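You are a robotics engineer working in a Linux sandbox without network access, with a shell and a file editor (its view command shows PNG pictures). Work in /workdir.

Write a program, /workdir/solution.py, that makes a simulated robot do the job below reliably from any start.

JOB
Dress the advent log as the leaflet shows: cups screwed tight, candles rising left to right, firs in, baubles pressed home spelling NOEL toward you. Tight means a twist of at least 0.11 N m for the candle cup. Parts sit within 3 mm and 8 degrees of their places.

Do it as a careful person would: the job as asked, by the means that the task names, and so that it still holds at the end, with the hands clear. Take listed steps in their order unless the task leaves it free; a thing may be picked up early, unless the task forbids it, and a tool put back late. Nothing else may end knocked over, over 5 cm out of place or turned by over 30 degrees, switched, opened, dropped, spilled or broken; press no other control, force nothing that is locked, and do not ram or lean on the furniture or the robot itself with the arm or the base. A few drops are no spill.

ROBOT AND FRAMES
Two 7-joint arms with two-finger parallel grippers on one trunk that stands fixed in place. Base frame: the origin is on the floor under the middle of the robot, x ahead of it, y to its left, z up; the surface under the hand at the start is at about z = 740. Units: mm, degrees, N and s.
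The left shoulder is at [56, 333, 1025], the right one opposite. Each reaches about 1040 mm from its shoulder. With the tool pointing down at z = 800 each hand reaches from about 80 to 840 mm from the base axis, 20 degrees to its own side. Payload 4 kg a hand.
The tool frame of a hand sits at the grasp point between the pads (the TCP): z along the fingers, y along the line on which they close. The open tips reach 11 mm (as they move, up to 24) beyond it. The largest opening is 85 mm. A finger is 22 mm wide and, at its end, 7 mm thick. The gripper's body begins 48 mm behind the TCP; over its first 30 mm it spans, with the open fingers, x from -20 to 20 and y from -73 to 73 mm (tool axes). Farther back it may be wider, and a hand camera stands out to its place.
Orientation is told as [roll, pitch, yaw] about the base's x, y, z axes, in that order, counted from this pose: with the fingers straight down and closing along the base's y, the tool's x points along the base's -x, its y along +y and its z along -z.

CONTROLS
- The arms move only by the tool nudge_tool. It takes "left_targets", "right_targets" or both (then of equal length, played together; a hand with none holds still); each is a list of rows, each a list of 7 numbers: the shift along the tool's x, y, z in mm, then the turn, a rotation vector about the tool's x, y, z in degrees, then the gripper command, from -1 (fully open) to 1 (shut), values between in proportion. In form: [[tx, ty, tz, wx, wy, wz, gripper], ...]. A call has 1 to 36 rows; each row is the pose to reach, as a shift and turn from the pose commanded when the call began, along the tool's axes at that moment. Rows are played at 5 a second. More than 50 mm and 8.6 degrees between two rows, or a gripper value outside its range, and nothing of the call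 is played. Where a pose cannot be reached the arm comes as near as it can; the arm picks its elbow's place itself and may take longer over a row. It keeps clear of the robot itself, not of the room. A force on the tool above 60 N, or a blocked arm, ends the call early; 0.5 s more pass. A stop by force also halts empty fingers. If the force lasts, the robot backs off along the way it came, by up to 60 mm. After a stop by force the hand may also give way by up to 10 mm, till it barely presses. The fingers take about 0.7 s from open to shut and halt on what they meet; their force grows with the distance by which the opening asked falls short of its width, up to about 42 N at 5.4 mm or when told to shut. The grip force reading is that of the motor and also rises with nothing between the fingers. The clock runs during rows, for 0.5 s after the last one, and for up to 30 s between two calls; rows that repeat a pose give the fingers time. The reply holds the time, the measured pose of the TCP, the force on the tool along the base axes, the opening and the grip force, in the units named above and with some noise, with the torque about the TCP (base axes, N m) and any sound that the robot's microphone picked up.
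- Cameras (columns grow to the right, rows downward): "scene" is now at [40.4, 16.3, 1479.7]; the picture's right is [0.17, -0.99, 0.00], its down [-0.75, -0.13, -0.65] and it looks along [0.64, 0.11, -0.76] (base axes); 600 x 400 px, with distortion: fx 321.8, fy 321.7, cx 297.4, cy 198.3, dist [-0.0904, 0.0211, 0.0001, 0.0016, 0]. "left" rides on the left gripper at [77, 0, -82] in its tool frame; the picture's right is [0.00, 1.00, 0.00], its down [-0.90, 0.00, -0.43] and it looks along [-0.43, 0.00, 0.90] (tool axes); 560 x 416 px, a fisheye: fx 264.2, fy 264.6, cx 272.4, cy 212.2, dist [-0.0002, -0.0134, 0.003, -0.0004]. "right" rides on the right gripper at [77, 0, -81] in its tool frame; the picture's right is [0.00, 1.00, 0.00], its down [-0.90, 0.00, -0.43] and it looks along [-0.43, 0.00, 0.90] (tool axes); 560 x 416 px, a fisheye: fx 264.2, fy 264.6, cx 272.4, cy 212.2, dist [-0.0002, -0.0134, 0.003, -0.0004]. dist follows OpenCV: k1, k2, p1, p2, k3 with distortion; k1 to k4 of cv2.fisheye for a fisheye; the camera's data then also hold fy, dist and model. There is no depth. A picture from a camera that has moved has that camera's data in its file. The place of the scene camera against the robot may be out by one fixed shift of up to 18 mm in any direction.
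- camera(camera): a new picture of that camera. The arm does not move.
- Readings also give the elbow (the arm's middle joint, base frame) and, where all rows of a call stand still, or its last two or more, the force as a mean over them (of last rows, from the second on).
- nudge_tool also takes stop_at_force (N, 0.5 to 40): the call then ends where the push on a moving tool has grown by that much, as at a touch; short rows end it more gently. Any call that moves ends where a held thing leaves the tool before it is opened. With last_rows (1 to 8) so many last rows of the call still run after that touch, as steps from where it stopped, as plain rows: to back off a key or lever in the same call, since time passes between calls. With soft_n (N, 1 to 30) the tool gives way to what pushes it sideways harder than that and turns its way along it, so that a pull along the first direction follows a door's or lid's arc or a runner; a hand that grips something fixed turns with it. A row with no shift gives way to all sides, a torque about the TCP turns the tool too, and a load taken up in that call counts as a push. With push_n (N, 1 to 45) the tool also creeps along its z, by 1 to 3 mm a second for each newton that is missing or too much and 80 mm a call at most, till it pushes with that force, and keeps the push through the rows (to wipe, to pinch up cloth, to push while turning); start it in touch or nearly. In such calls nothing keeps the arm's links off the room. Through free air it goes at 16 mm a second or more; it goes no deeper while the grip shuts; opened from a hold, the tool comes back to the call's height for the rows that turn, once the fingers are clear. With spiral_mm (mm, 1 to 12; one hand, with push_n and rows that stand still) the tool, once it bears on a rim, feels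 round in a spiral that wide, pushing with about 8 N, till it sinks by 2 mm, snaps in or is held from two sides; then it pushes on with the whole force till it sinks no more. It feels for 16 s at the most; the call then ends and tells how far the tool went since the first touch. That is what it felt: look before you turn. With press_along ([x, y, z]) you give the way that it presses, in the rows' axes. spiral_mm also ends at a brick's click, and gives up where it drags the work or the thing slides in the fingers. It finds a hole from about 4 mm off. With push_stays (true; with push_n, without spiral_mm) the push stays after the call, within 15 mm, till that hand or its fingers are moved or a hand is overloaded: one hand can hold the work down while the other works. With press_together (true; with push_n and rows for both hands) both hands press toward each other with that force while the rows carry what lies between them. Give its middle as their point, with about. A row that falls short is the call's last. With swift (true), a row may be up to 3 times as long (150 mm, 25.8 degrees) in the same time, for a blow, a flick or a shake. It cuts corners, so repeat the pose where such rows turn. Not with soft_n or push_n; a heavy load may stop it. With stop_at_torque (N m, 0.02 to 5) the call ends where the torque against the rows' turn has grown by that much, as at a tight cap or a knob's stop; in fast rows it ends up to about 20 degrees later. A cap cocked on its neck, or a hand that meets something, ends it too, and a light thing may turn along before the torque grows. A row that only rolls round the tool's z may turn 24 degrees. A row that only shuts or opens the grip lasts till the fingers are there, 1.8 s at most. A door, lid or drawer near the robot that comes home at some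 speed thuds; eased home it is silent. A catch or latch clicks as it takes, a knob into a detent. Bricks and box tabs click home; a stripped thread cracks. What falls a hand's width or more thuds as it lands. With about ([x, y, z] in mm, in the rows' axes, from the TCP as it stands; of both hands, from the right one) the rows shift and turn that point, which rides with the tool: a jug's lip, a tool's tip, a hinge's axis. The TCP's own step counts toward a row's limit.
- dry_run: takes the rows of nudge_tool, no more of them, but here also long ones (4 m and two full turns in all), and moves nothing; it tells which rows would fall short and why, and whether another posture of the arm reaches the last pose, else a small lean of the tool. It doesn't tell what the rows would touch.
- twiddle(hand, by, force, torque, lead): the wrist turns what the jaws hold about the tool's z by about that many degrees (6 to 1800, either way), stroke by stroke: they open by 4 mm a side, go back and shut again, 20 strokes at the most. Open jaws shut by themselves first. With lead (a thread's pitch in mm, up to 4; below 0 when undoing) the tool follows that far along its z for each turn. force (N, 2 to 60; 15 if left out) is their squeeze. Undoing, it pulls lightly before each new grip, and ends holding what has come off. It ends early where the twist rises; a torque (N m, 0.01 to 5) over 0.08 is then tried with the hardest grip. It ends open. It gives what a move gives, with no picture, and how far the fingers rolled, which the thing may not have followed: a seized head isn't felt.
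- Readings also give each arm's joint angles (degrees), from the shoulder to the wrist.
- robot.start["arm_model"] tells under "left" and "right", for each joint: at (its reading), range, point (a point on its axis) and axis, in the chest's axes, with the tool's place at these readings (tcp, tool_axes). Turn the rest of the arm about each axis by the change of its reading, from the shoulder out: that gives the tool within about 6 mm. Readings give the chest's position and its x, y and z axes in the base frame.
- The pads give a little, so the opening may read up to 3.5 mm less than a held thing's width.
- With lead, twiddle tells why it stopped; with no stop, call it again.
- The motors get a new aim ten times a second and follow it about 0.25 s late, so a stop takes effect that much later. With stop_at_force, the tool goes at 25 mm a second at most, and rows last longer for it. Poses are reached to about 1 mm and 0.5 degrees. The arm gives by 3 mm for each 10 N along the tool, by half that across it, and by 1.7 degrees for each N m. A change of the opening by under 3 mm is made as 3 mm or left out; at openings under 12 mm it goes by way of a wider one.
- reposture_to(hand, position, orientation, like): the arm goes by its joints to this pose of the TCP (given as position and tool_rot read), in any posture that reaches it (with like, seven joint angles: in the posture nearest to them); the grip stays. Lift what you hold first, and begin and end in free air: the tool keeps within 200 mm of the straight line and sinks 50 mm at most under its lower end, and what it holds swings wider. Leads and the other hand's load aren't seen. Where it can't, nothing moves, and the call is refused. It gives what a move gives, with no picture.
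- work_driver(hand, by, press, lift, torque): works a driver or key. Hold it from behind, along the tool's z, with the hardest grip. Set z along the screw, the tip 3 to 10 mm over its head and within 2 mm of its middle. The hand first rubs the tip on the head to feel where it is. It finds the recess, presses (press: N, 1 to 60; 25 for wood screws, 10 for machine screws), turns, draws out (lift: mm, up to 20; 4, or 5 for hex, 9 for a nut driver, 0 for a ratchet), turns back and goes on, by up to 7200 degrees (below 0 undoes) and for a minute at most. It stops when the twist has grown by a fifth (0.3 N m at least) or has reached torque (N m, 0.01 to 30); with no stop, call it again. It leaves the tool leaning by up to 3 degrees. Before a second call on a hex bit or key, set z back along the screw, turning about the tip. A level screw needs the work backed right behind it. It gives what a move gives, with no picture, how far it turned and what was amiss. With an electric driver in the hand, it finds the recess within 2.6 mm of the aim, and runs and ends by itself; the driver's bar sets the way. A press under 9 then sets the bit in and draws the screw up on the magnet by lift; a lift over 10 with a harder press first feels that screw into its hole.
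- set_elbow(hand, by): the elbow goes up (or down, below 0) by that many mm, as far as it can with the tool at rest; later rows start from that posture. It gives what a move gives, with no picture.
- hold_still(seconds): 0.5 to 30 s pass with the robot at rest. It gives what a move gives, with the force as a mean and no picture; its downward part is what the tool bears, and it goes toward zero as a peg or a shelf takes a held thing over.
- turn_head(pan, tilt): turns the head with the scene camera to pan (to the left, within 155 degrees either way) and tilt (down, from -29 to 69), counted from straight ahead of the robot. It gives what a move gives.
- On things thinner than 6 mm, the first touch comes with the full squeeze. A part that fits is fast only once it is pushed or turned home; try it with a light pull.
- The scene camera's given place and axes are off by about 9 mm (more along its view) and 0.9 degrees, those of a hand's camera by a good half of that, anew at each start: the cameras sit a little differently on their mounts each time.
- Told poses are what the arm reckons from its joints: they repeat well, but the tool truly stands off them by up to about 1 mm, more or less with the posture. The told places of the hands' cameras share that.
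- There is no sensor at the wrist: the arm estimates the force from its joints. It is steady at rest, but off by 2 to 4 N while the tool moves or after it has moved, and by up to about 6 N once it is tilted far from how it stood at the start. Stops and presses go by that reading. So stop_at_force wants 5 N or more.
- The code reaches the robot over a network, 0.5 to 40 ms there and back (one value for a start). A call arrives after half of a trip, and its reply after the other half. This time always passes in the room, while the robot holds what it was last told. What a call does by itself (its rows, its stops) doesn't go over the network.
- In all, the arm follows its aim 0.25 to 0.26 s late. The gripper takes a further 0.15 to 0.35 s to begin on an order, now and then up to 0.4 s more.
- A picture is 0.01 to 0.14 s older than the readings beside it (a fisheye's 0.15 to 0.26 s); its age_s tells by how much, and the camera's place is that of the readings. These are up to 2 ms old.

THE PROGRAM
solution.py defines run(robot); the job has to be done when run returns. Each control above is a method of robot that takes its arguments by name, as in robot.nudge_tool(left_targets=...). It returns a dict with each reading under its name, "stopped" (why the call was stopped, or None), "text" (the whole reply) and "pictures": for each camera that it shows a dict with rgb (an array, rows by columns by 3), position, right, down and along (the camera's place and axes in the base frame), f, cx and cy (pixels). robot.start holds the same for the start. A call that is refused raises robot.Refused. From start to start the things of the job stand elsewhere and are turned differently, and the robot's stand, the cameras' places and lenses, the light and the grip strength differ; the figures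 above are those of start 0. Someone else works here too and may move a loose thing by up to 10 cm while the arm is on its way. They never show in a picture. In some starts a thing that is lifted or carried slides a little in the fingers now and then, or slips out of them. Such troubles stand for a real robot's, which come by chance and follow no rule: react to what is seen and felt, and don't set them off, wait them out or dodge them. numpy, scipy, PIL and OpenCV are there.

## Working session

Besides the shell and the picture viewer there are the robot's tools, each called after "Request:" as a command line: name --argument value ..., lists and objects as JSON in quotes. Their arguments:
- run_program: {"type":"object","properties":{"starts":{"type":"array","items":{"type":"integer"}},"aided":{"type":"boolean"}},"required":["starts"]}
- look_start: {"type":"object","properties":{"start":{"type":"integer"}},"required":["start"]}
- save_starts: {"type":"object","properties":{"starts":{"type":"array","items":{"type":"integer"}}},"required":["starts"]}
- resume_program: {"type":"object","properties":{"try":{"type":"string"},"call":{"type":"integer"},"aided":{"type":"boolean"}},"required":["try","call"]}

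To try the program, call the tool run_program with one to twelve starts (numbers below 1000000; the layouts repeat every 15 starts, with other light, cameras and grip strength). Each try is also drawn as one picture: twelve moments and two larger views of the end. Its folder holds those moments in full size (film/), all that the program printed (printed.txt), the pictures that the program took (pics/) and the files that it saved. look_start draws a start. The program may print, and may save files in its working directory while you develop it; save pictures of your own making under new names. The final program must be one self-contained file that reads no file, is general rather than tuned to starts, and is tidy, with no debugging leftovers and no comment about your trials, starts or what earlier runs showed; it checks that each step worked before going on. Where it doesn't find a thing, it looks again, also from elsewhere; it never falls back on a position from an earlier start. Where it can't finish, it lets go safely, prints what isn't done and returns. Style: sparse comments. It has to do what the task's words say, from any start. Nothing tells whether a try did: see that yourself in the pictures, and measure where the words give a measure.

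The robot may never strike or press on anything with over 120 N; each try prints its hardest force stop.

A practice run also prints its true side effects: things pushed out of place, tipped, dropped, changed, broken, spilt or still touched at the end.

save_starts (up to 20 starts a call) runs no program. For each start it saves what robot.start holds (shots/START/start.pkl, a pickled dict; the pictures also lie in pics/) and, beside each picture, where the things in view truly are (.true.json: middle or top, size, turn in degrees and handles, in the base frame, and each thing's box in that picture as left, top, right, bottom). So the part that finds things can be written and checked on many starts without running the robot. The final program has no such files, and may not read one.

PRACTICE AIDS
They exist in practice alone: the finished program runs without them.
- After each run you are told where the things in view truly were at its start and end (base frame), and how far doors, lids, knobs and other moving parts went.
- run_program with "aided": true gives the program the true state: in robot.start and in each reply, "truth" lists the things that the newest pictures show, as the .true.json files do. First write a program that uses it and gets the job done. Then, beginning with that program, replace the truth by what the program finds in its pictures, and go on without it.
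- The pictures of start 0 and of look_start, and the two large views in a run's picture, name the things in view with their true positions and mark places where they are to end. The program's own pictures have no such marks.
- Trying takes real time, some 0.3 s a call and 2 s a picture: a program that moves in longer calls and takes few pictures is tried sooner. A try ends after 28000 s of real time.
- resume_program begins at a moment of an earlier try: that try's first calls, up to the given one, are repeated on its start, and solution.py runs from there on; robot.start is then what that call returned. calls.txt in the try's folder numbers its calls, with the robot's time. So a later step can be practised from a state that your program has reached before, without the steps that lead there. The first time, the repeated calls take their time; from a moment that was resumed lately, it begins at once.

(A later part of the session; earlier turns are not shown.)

View /workdir/runs/002_start2/pics/000_scene.png

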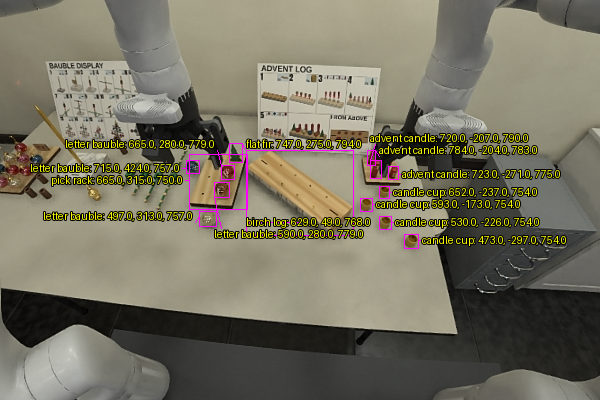

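```bash
cd /workdir && ls -R runs | head -30; grep -h -o '{"name": "[a-z]* rack"[^}]*}' shots/*/pics/*.true.json | head -20; grep -l handle shots/*/pics/*.true.json | head
```

```text
runs:
002_start2

runs/002_start2:
pics

runs/002_start2/pics:
000_left.json
000_left.png
000_right.json
000_right.png
000_scene.json
000_scene.png
{"name": "candle rack", "centre": [737.0, -380.0, 748.0], "size": [120.0, 120.0, 16.0], "yaw": -82.0, "tilt": 0, "foot_top_z": [740.0, 756.0], "box": [47, 249, 96, 298]}
{"name": "candle rack", "centre": [737.0, -380.0, 748.0], "size": [120.0, 120.0, 16.0], "yaw": -82.0, "tilt": 0, "foot_top_z": [740.0, 756.0], "box": [173, 257, 250, 317]}
{"name": "candle rack", "centre": [737.0, -380.0, 748.0], "size": [120.0, 120.0, 16.0], "yaw": -82.0, "tilt": 0, "foot_top_z": [740.0, 756.0], "box": [351, 142, 391, 170]}
{"name": "pick rack", "centre": [665.0, 215.0, 750.0], "size": [140.0, 230.0, 20.0], "yaw": -90.0, "tilt": 0, "foot_top_z": [740.0, 760.0], "box": [232, 179, 328, 302]}
{"name": "pick rack", "centre": [665.0, 215.0, 750.0], "size": [140.0, 230.0, 20.0], "yaw": -90.0, "tilt": 0, "foot_top_z": [740.0, 760.0], "box": [489, 246, 541, 311]}
{"name": "pick rack", "centre": [665.0, 215.0, 750.0], "size": [140.0, 230.0, 20.0], "yaw": -90.0, "tilt": 0, "foot_top_z": [740.0, 760.0], "box": [195, 158, 246, 219]}
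{"name": "candle rack", "centre": [724.0, -295.0, 748.0], "size": [120.0, 120.0, 16.0], "yaw": -84.0, "tilt": 0, "foot_top_z": [740.0, 756.0], "box": [24, 240, 78, 296]}
{"name": "candle rack", "centre": [724.0, -295.0, 748.0], "size": [120.0, 120.0, 16.0], "yaw": -84.0, "tilt": 0, "foot_top_z": [740.0, 756.0], "box": [172, 249, 256, 314]}
{"name": "candle rack", "centre": [724.0, -295.0, 748.0], "size": [120.0, 120.0, 16.0], "yaw": -84.0, "tilt": 0, "foot_top_z": [740.0, 756.0], "box": [379, 172, 418, 198]}
{"name": "pick rack", "centre": [665.0, 265.0, 750.0], "size": [140.0, 230.0, 20.0], "yaw": -90.0, "tilt": 0, "foot_top_z": [740.0, 760.0], "box": [245, 181, 334, 298]}
{"name": "pick rack", "centre": [665.0, 265.0, 750.0], "size": [140.0, 230.0, 20.0], "yaw": -90.0, "tilt": 0, "foot_top_z": [740.0, 760.0], "box": [455, 189, 524, 286]}
{"name": "pick rack", "centre": [665.0, 265.0, 750.0], "size": [140.0, 230.0, 20.0], "yaw": -90.0, "tilt": 0, "foot_top_z": [740.0, 760.0], "box": [197, 137, 262, 204]}
{"name": "pick rack", "centre": [665.0, 294.0, 750.0], "size": [140.0, 230.0, 20.0], "yaw": -94.0, "tilt": 0, "foot_top_z": [740.0, 760.0], "box": [271, 181, 376, 308]}
{"name": "pick rack", "centre": [665.0, 294.0, 750.0], "size": [140.0, 230.0, 20.0], "yaw": -94.0, "tilt": 0, "foot_top_z": [740.0, 760.0], "box": [504, 241, 553, 307]}
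{"name": "pick rack", "centre": [665.0, 294.0, 750.0], "size": [140.0, 230.0, 20.0], "yaw": -94.0, "tilt": 0, "foot_top_z": [740.0, 760.0], "box": [224, 98, 286, 156]}
{"name": "candle rack", "centre": [736.0, -189.0, 748.0], "size": [120.0, 120.0, 16.0], "yaw": -87.0, "tilt": 0, "foot_top_z": [740.0, 756.0], "box": [26, 232, 75, 282]}
{"name": "candle rack", "centre": [736.0, -189.0, 748.0], "size": [120.0, 120.0, 16.0], "yaw": -87.0, "tilt": 0, "foot_top_z": [740.0, 756.0], "box": [194, 247, 274, 310]}
{"name": "candle rack", "centre": [736.0, -189.0, 748.0], "size": [120.0, 120.0, 16.0], "yaw": -87.0, "tilt": 0, "foot_top_z": [740.0, 756.0], "box": [378, 178, 413, 207]}
{"name": "pick rack", "centre": [665.0, 315.0, 750.0], "size": [140.0, 230.0, 20.0], "yaw": -90.0, "tilt": 0, "foot_top_z": [740.0, 760.0], "box": [280, 219, 359, 314]}
{"name": "pick rack", "centre": [665.0, 315.0, 750.0], "size": [140.0, 230.0, 20.0], "yaw": -90.0, "tilt": 0, "foot_top_z": [740.0, 760.0], "box": [434, 212, 504, 298]}
```

```bash
mkdir -p /workdir/dev && cd /workdir/dev && cat > base0.py <<'E'
import numpy as np, cv2, pickle
from scipy.spatial.transform import Rotation as Rot
R0=np.diag([-1.,1.,-1.])
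def ori(roll=0,pitch=0,yaw=0): return Rot.from_euler('xyz',[roll,pitch,yaw],degrees=True).as_matrix()@R0
def rv(v): return Rot.from_rotvec(np.asarray(v,float),degrees=True).as_matrix()
def torv(R): return Rot.from_matrix(R).as_rotvec(degrees=True)
class X:
    def __init__(s,robot):
        s.r=robot; s.last=robot.start; s.g={'left':-1,'right':-1}; s.n=0; s.truth=robot.start.get('truth')
    def pose(s,h): return np.array(s.last[h+'_position'],float),ori(*s.last[h+'_tool_rot'])
    def upd(s,r):
        s.last={**s.last,**r}; return r
    def show(s,h,tag=''):
        L=s.last; print(tag,'t',L['time'],L[h+'_position'],L[h+'_tool_rot'],'F',L[h+'_wrist_force'],'T',L[h+'_ft_torque'],'gap',L[h+'_finger_gap'],'gf',L[h+'_grasp_force'],'q',L[h+'_joint angles'],'STOP' if L['stopped'] else '',L['stopped'] or '')
    def go(s,h,p=None,R=None,gap=None,step=40,astep=8,hold=0,**kw):
        p0,Rc=s.pose(h)
        p=p0 if p is None else np.array(p,float); R=Rc if R is None else R
        if gap is not None: s.g[h]=float(np.clip(1-2*gap/85,-1,1))
        d=Rc.T@(p-p0); w=torv(Rc.T@R)
        n=int(max(1,np.ceil(np.linalg.norm(d)/step),np.ceil(np.linalg.norm(w)/astep)))
        if n+hold>36:
            s.go(h,(p0+p)/2,Rc@rv(w/2),gap,step,astep,0,**kw); return s.go(h,p,R,gap,step,astep,hold,**kw)
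        rows=[[*(d*k/n),*(w*k/n),s.g[h]] for k in range(1,n+1)]
        rows+= [rows[-1]]*hold
        return s.upd(s.r.nudge_tool(**{h+'_targets':[[float(x) for x in r] for r in rows]},**kw))
    def pic(s,h,name):
        r=s.upd(s.r.camera(camera=h))
        P=dict(r['pictures'][h]); P['truth']=r.get('truth'); 
        if h!='scene': P['tcp']=s.pose(h); P['gap']=s.last[h+'_finger_gap']
        pickle.dump(P,open(f'{name}.pkl','wb')); cv2.imwrite(f'{name}.png',P['rgb'][...,::-1]); return P
    def camat(s,h,target,dist,R,**kw):
        al=R@np.array([-0.43,0,0.903]); c=np.array(target,float)-al*dist
        return s.go(h,c-R@np.array([77,0,-82.]),R,**kw)
E
cat > e1.py <<'E'
def run(robot):
    x=X(robot)
    r=x.go('right',[450,-150,1050],ori()); print(r['text']); print(r.keys(), r['pictures'].keys())
    x.camat('right',[870,20,860],300,ori(0,-45,0)); x.show('right'); x.pic('right','leaf0')
    x.camat('right',[870,100,900],200,ori(0,-45,0)); x.show('right'); x.pic('right','leaf1')
    x.camat('right',[870,-60,900],200,ori(0,-45,0)); x.show('right'); x.pic('right','leaf2')
    x.camat('right',[850,100,850],200,ori(0,-35,0)); x.show('right'); x.pic('right','leaf3')
    x.camat('right',[850,-60,850],200,ori(0,-35,0)); x.show('right'); x.pic('right','leaf4')
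    x.go('right',[600,0,950],ori(0,0,0))
    x.go('right',[650,55,900],ori(0,0,-33)); x.show('right'); x.pic('right','log0')
    x.go('right',[650,55,830],ori(0,0,-33)); x.show('right'); x.pic('right','log1')
    x.go('right',[600,-100,950],ori(0,0,0))
    x.go('right',[437,-261,850],ori(0,0,0)); x.pic('right','cup0')
    x.go('right',[437,-261,785],ori(0,0,0)); x.pic('right','cup1')
    x.go('right',[600,-220,900],ori(0,0,0)); x.pic('right','can0')
    x.go('right',[670,-220,850],ori(0,-30,0)); x.pic('right','can1')
    x.go('right',[500,-300,950],ori(0,0,0))
    x.go('left',[450,400,1000],ori(0,0,0)); x.show('left')
    x.go('left',[412,253,860],ori(0,0,0)); x.show('left'); x.pic('left','b0')
    x.go('left',[412,253,800],ori(0,0,0)); x.show('left'); x.pic('left','b1')
    x.go('left',[482,368,800],ori(0,0,0)); x.show('left'); x.pic('left','b2')
    x.go('left',[642,470,800],ori(0,0,0)); x.show('left'); x.pic('left','b3')
    x.go('left',[600,400,900],ori(0,0,0)); x.show('left'); x.pic('left','b4')
    x.go('left',[650,320,835],ori(0,-20,0)); x.show('left'); x.pic('left','b5')
    x.go('left',[710,370,830],ori(0,-30,0)); x.show('left'); x.pic('left','f0')
    r=x.go('left',[500,370,950],ori(0,0,0))
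    print(r['text'])
E
cat base0.py e1.py > ../solution.py
```

```text
(no output)
```

Request:
run_program --starts '[0]' --aided true

```text
start 0: the program ran to its end; ended at 40 s after 42 calls; force stops 0; side effects: none; picture: runs/003_start0/film.png
truly, at the start (base frame, mm): birch log middle [650.0, 55.0, 768.0], turned -123.0 degrees; advent candle middle [719.0, -250.0, 775.0], turned -90.0 degrees; advent candle middle [783.0, -186.0, 783.0], turned -90.0 degrees; advent candle middle [719.0, -186.0, 790.0], turned -90.0 degrees; advent candle middle [783.0, -250.0, 798.0], turned -90.0 degrees; flat fir middle [768.0, 393.0, 794.0], turned -88.0 degrees; flat fir middle [771.0, 313.0, 794.0], turned -88.0 degrees; candle cup middle [557.0, -175.0, 754.0], turned -95.0 degrees; letter bauble middle [688.0, 316.0, 779.0], turned -88.0 degrees; candle cup middle [437.0, -261.0, 754.0], turned 57.0 degrees; letter bauble middle [482.0, 368.0, 757.0], turned -128.0 degrees; candle cup middle [630.0, -174.0, 754.0], turned -52.0 degrees; letter bauble middle [642.0, 470.0, 757.0], turned 6.0 degrees; candle cup middle [647.0, -247.0, 754.0], turned 112.0 degrees; letter bauble middle [412.0, 253.0, 757.0], turned 101.0 degrees
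truly, at the end (base frame, mm): birch log middle [650.0, 55.0, 768.0], turned -123.0 degrees; advent candle middle [719.0, -250.0, 775.0], turned -90.0 degrees; advent candle middle [783.0, -186.0, 783.0], turned -90.0 degrees; advent candle middle [719.0, -186.0, 790.0], turned -90.0 degrees; advent candle middle [783.0, -250.0, 798.0], turned -90.0 degrees; flat fir middle [768.0, 393.0, 794.0], turned -88.0 degrees; flat fir middle [771.0, 313.0, 794.0], turned -88.0 degrees; candle cup middle [557.0, -175.0, 754.0], turned -95.0 degrees; letter bauble middle [688.0, 316.0, 779.0], turned -88.0 degrees; candle cup middle [437.0, -261.0, 754.0], turned 57.0 degrees; letter bauble middle [482.0, 368.0, 757.0], turned -128.0 degrees; candle cup middle [630.0, -174.0, 754.0], turned -52.0 degrees; letter bauble middle [642.0, 470.0, 757.0], turned 6.0 degrees; candle cup middle [647.0, -247.0, 754.0], turned 112.0 degrees; letter bauble middle [412.0, 253.0, 757.0], turned 101.0 degrees; pick rack middle [687.0, 351.0, 750.0], turned -88.0 degrees
]  
 t 10.2 [786.9, -58.4, 925.2] [0.6, -35.0, -0.2] F [-0.3, -0.9, 0.4] T [0.34, 0.04, -0.04] gap 85.2 gf 0.0 q [17.3, 51.3, -19.5, 62.0, 45.1, 42.9, 127.5]  
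 t 14.2 [649.9, 54.4, 900.7] [0.1, 0.1, -33.2] F [-0.1, -1.0, 0.2] T [0.33, -0.07, -0.07] gap 85.2 gf 0.2 q [30.2, 69.6, -23.9, 15.5, 22.3, 96.1, 110.3]  
 t 15.1 [650.7, 55.0, 830.6] [0.0, 0.1, -33.1] F [-0.6, 1.0, 0.2] T [-0.08, -0.02, -0.13] gap 85.2 gf 0.1 q [28.4, 70.6, -23.7, 27.0, 22.3, 84.5, 107.9]  
 t 28.5 [450.0, 399.6, 999.9] [0.0, 0.1, 0.1] F [1.2, -0.2, 1.3] T [-0.08, 0.13, 0.08] gap 85.2 gf 0.0 q [-24.1, 15.8, -17.8, 97.7, 5.2, 67.4, -175.2]  
 t 30.2 [411.8, 253.3, 859.3] [0.2, 0.1, 0.1] F [-0.5, -1.2, 0.6] T [0.11, -0.21, 0.27] gap 85.2 gf 0.2 q [32.5, 23.8, 26.6, 119.0, -15.8, 40.7, -175.8]  
 t 31.1 [412.6, 254.1, 799.8] [0.1, 0.0, -0.3] F [-0.2, 0.2, 0.1] T [-0.13, -0.21, 0.19] gap 85.2 gf 0.0 q [34.4, 32.8, 30.6, 122.5, -30.9, 32.3, -160.8]  
 t 32.5 [481.3, 367.4, 800.5] [-0.2, 0.1, 0.1] F [-1.5, 0.7, -1.3] T [-0.21, -0.36, 0.15] gap 85.2 gf 0.1 q [15.7, 38.0, 30.8, 110.6, -29.9, 39.6, -146.7]  
 t 34.1 [641.8, 469.9, 800.5] [-0.1, 0.0, 0.1] F [-0.6, 0.5, -0.6] T [-0.05, -0.14, 0.07] gap 85.2 gf 0.0 q [1.7, 55.2, 31.8, 71.1, -29.6, 61.7, -147.2]  
 t 35.5 [599.2, 399.9, 900.1] [0.0, -0.2, 0.1] F [-2.6, -0.9, -1.5] T [0.22, -0.35, 0.2] gap 85.2 gf 0.0 q [11.5, 41.5, 34.4, 79.4, -24.1, 66.3, -154.3]  
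 t 36.7 [650.6, 319.5, 835.4] [0.0, -20.0, -0.4] F [-1.3, -0.3, -0.3] T [0.04, -0.41, 0.12] gap 85.2 gf 0.1 q [25.9, 44.0, 40.4, 97.8, -52.2, 35.1, -137.9]  
 t 37.6 [708.8, 369.8, 828.9] [0.2, -29.9, -0.1] F [-3.3, -0.9, -2.2] T [0.1, -0.75, 0.11] gap 85.2 gf 0.0 q [13.1, 45.4, 28.6, 96.1, -65.1, 23.3, -120.3]  
time: 39.5
left_position: [500.5, 370.0, 950.5]
left_tool_rot: [-0.2, -0.6, 0.2]
left_wrist_force: [0.2, -0.2, -0.9]
left_ft_torque: [0.13, -0.03, 0.06]
left_finger_gap: 85.2
left_grasp_force: 0.1
left_joint angles: [30.6, 29.9, 54.7, 97.3, -26.8, 66.3, -148.9]
left_elbow: [248.0, 228.1, 1387.0]
right_position: [500.7, -300.3, 950.5]
right_tool_rot: [-0.1, 0.0, 0.0]
right_wrist_force: [-1.1, 0.9, 0.5]
right_ft_torque: [0.14, -0.17, -0.09]
right_finger_gap: 85.2
right_grasp_force: 0.0
right_joint angles: [-27.7, 31.5, -48.5, 94.4, 25.5, 65.8, 152.8]
right_elbow: [247.1, -436.9, 1386.1]
left joints allow a turn about the tool's z of: [360.0, -60.0]
chest position: [-0.1, -0.1, 1024.7]
chest axes: [[1.0, 0.0, 0.0], [0.0, 1.0, 0.0], [0.0, 0.0, 1.0]]
head pan, tilt: [9.6, 49.2]
```

```bash
cd /workdir/runs/003_start0 && ls . * | head -100 && head -40 printed.txt && cat calls.txt | head -8
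cat > /workdir/dev/mont.py <<'E'
import sys,cv2,numpy as np
def mont(files,out,cols=3,scale=1.0,rot=True,crop=None):
    ims=[]
    for f in files:
        im=cv2.imread(f)
        if crop: im=im[crop[1]:crop[3],crop[0]:crop[2]]
        if rot: im=cv2.rotate(im,cv2.ROTATE_180)
        im=cv2.resize(im,None,fx=scale,fy=scale,interpolation=cv2.INTER_CUBIC)
        cv2.putText(im,f.split('/')[-1][:-4],(4,16),0,0.55,(0,255,255),1)
        ims.append(im)
    H=max(i.shape[0] for i in ims);W=max(i.shape[1] for i in ims)
    ims=[cv2.copyMakeBorder(i,0,H-i.shape[0],0,W-i.shape[1],0) for i in ims]
    while len(ims)%cols: ims.append(np.zeros_like(ims[0]))
    cv2.imwrite(out,np.vstack([np.hstack(ims[j:j+cols]) for j in range(0,len(ims),cols)]))
if __name__=='__main__':
    import argparse
    a=argparse.ArgumentParser(); a.add_argument('f',nargs='+'); a.add_argument('-o',default='/workdir/v/a.png'); a.add_argument('-c',type=int,default=3); a.add_argument('-s',type=float,default=1); a.add_argument('-n',action='store_true'); a.add_argument('-k',default=None)
    a=a.parse_args(); mont(a.f,a.o,a.c,a.s,not a.n,a.k and list(map(int,a.k.split(','))))
E
python3 /workdir/dev/mont.py leaf1.png leaf2.png leaf3.png leaf4.png -c 2 -s 1.7
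```

```text
b0.pkl
b0.png
b1.pkl
b1.png
b2.pkl
b2.png
b3.pkl
b3.png
b4.pkl
b4.png
b5.pkl
b5.png
calls.txt
can0.pkl
can0.png
can1.pkl
can1.png
cup0.pkl
cup0.png
cup1.pkl
cup1.png
f0.pkl
f0.png
film.png
leaf0.pkl
leaf0.png
leaf1.pkl
leaf1.png
leaf2.pkl
leaf2.png
leaf3.pkl
leaf3.png
leaf4.pkl
leaf4.png
log0.pkl
log0.png
log1.pkl
log1.png
printed.txt
solution.py

.:
b0.pkl
b0.png
b1.pkl
b1.png
b2.pkl
b2.png
b3.pkl
b3.png
b4.pkl
b4.png
b5.pkl
b5.png
calls.txt
can0.pkl
can0.png
can1.pkl
can1.png
cup0.pkl
cup0.png
cup1.pkl
cup1.png
f0.pkl
f0.png
film
film.png
leaf0.pkl
leaf0.png
leaf1.pkl
leaf1.png
leaf2.pkl
leaf2.png
leaf3.pkl
leaf3.png
leaf4.pkl
leaf4.png
log0.pkl
log0.png
log1.pkl
log1.png
pics
printed.txt
solution.py

film:
00_0s.png
01_5s.png
02_5s.png
03_10s.png
04_18s.png
05_23s.png
06_23s.png
07_28s.png
08_34s.png
09_40s.png
10_40s.png
11_40s.png

pics:
time: 1.4
left_position: [283.9, 597.9, 1102.0]
left_tool_rot: [-0.1, 0.0, 0.1]
left_wrist_force: [-0.4, -0.1, 0.3]
left_ft_torque: [-0.01, -0.02, 0.0]
left_finger_gap: 85.2
left_grasp_force: 0.1
left_joint angles: [-54.7, 5.2, -4.8, 90.8, 0.4, 84.1, -130.2]
left_elbow: [76.9, 363.9, 1444.0]
right_position: [449.2, -150.3, 1050.0]
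right_tool_rot: [0.0, 0.0, 0.0]
right_wrist_force: [-0.3, 0.8, 0.7]
right_ft_torque: [0.22, -0.18, -0.05]
right_finger_gap: 85.2
right_grasp_force: 0.1
right_joint angles: [2.5, 19.8, -31.4, 84.8, 10.4, 78.4, 145.5]
right_elbow: [199.0, -330.0, 1422.2]
right joints allow a turn about the tool's z of: [340.0, -80.0]
chest position: [-0.1, -0.1, 1024.7]
chest axes: [[1.0, 0.0, 0.0], [0.0, 1.0, 0.0], [0.0, 0.0, 1.0]]
head pan, tilt: [9.6, 49.2]
dict_keys(['stopped', 'text', 'time', 'left_position', 'left_tool_rot', 'left_wrist_force', 'left_ft_torque', 'left_finger_gap', 'left_grasp_force', 'left_joint angles', 'left_elbow', 'right_position', 'right_tool_rot', 'right_wrist_force', 'right_ft_torque', 'right_finger_gap', 'right_grasp_force', 'right_joint angles', 'right_elbow', "right joints allow a turn about the tool's z of", 'chest position', 'chest axes', 'head pan, tilt', 'truth', 'pictures']) dict_keys([])
 t 3.7 [699.9, 20.6, 957.0] [-0.2, -45.0, 0.3] F [-1.3, -0.4, -0.1] T [0.22, -0.3, -0.2] gap 85.2 gf 0.0 q [36.2, 41.9, -6.1, 79.5, 59.7, 36.2, 97.6]  
 t 5.0 [795.0, 99.6, 963.2] [0.3, -44.9, -0.4] F [-1.6, -1.5, 1.1] T [0.22, -0.14, -0.29] gap 85.2 gf 0.0 q [35.6, 60.2, -13.6, 40.5, 50.8, 51.8, 118.5]  
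 t 6.5 [793.3, -60.5, 964.3] [0.1, -45.1, -0.2] F [-0.4, -0.8, 1.5] T [0.38, -0.02, -0.28] gap 85.2 gf 0.0 q [22.0, 45.9, -11.0, 70.7, 54.7, 33.0, 113.9]  
 t 8.1 [785.9, 99.3, 924.1] [-0.6, -34.9, 0.3] F [-0.1, -1.4, 0.2] T [0.33, -0.03, -0.15] gap 85.2 gf 0.1 q [34.3, 67.1, -19.3, 26.9, 44.0, 63.1, 130.3]  
 t 10.2 [786.9, -58.4, 925.2] [0.6, -35.0, -0.2] F [-0.3, -0.9, 0.4] T [0.34, 0.04, -0.04] gap 85.2 gf 0.0 q [17.3, 51.3, -19.5, 62.0, 45.1, 42.9, 127.5]  
 t 14.2 [649.9, 54.4, 900.7] [0.1, 0.1, -33.2] F [-0.1, -1.0, 0.2] T [0.33, -0.07, -0.07] gap 85.2 gf 0.2 q [30.2, 69.6, -23.9, 15.5, 22.3, 96.1, 110.3]  
 t 15.1 [650.7, 55.0, 830.6] [0.0, 0.1, -33.1] F [-0.6, 1.0, 0.2] T [-0.08, -0.02, -0.13] gap 85.2 gf 0.1 q [28.4, 70.6, -23.7, 27.0, 22.3, 84.5, 107.9]  
 t 28.5 [450.0, 399.6, 999.9] [0.0, 0.1, 0.1] F [1.2, -0.2, 1.3] T [-0.08, 0.13, 0.08] gap 85.2 gf 0.0 q [-24.1, 15.8, -17.8, 97.7, 5.2, 67.4, -175.2]  
 t 30.2 [411.8, 253.3, 859.3] [0.2, 0.1, 0.1] F [-0.5, -1.2, 0.6] T [0.11, -0.21, 0.27] gap 85.2 gf 0.2 q [32.5, 23.8, 26.6, 119.0, -15.8, 40.7, -175.8]  
 t 31.1 [412.6, 254.1, 799.8] [0.1, 0.0, -0.3] F [-0.2, 0.2, 0.1] T [-0.13, -0.21, 0.19] gap 85.2 gf 0.0 q [34.4, 32.8, 30.6, 122.5, -30.9, 32.3, -160.8]  
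 t 32.5 [481.3, 367.4, 800.5] [-0.2, 0.1, 0.1] F [-1.5, 0.7, -1.3] T [-0.21, -0.36, 0.15] gap 85.2 gf 0.1 q [15.7, 38.0, 30.8, 110.6, -29.9, 39.6, -146.7]  
 t 34.1 [641.8, 469.9, 800.5] [-0.1, 0.0, 0.1] F [-0.6, 0.5, -0.6] T [-0.05, -0.14, 0.07] gap 85.2 gf 0.0 q [1.7, 55.2, 31.8, 71.1, -29.6, 61.7, -147.2]  
 t 35.5 [599.2, 399.9, 900.1] [0.0, -0.2, 0.1] F [-2.6, -0.9, -1.5] T [0.22, -0.35, 0.2] gap 85.2 gf 0.0 q [11.5, 41.5, 34.4, 79.4, -24.1, 66.3, -154.3]  
 t 36.7 [650.6, 319.5, 835.4] [0.0, -20.0, -0.4] F [-1.3, -0.3, -0.3] T [0.04, -0.41, 0.12] gap 85.2 gf 0.1 q [25.9, 44.0, 40.4, 97.8, -52.2, 35.1, -137.9]  
 t 37.6 [708.8, 369.8, 828.9] [0.2, -29.9, -0.1] F [-3.3, -0.9, -2.2] T [0.1, -0.75, 0.11] gap 85.2 gf 0.0 q [13.1, 45.4, 28.6, 96.1, -65.1, 23.3, -120.3]  
time: 39.5
left_position: [500.5, 370.0, 950.5]
left_tool_rot: [-0.2, -0.6, 0.2]
1 1.4 s nudge_tool
2 3.7 s nudge_tool
3 3.7 s camera
4 5.0 s nudge_tool
5 5.1 s camera
6 6.5 s nudge_tool
7 6.5 s camera
8 8.1 s nudge_tool
```

View /workdir/v/a.png

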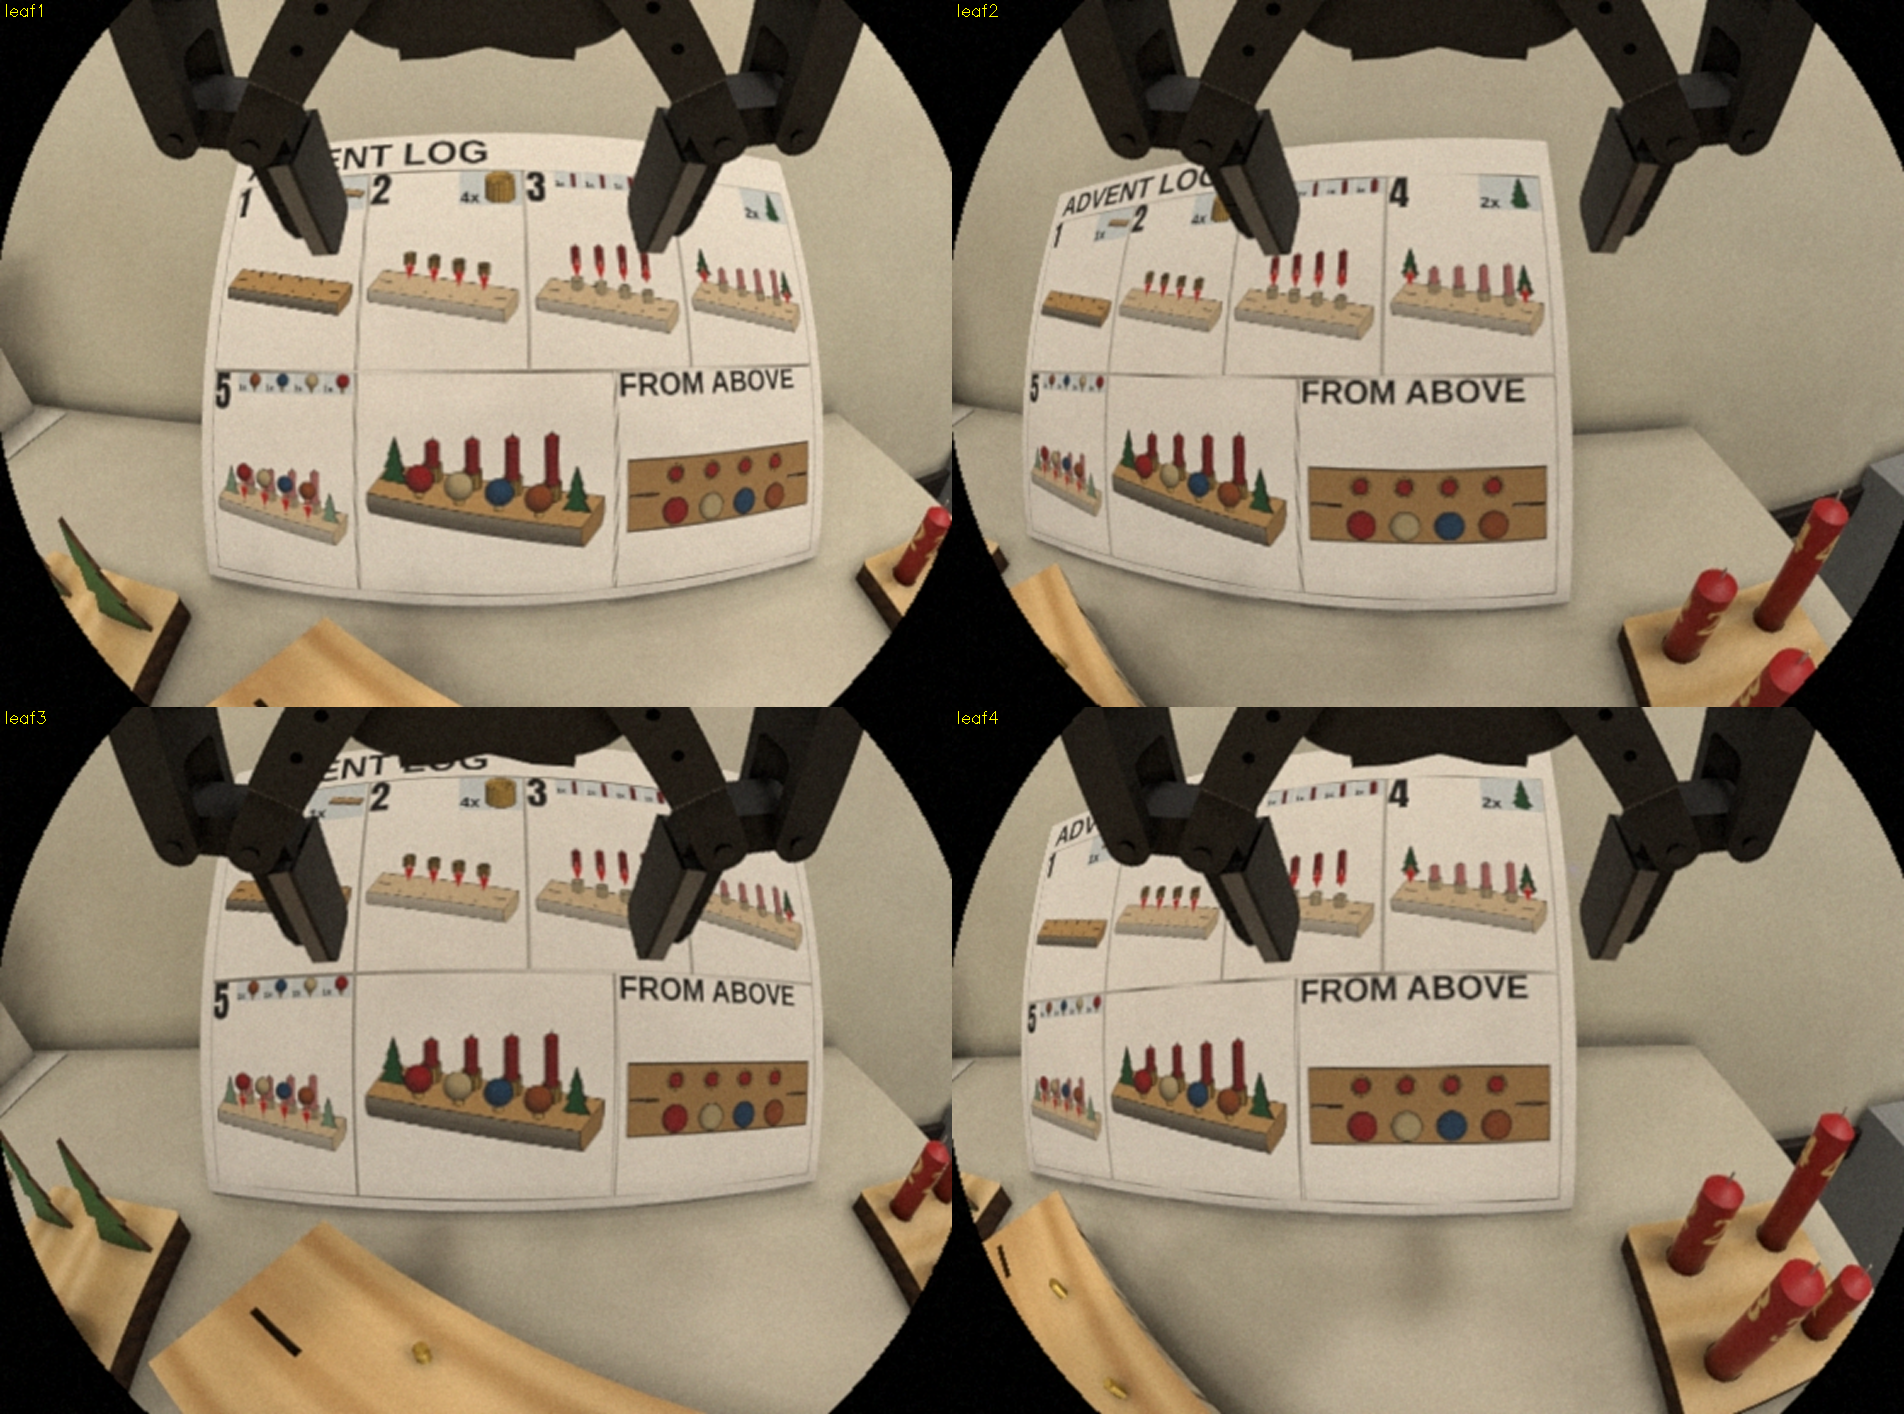

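```bash
cd /workdir/runs/003_start0 && python3 /workdir/dev/mont.py log0.png log1.png cup1.png can1.png  -c 2 -s 1.5;  python3 /workdir/dev/mont.py b1.png b2.png b3.png b5.png -c 2 -s 3 -k 130,80,420,300 -o /workdir/v/b.png; python3 /workdir/dev/mont.py b4.png f0.png -c 2 -s 1.6 -o /workdir/v/c.png
```

```text
(no output)
```

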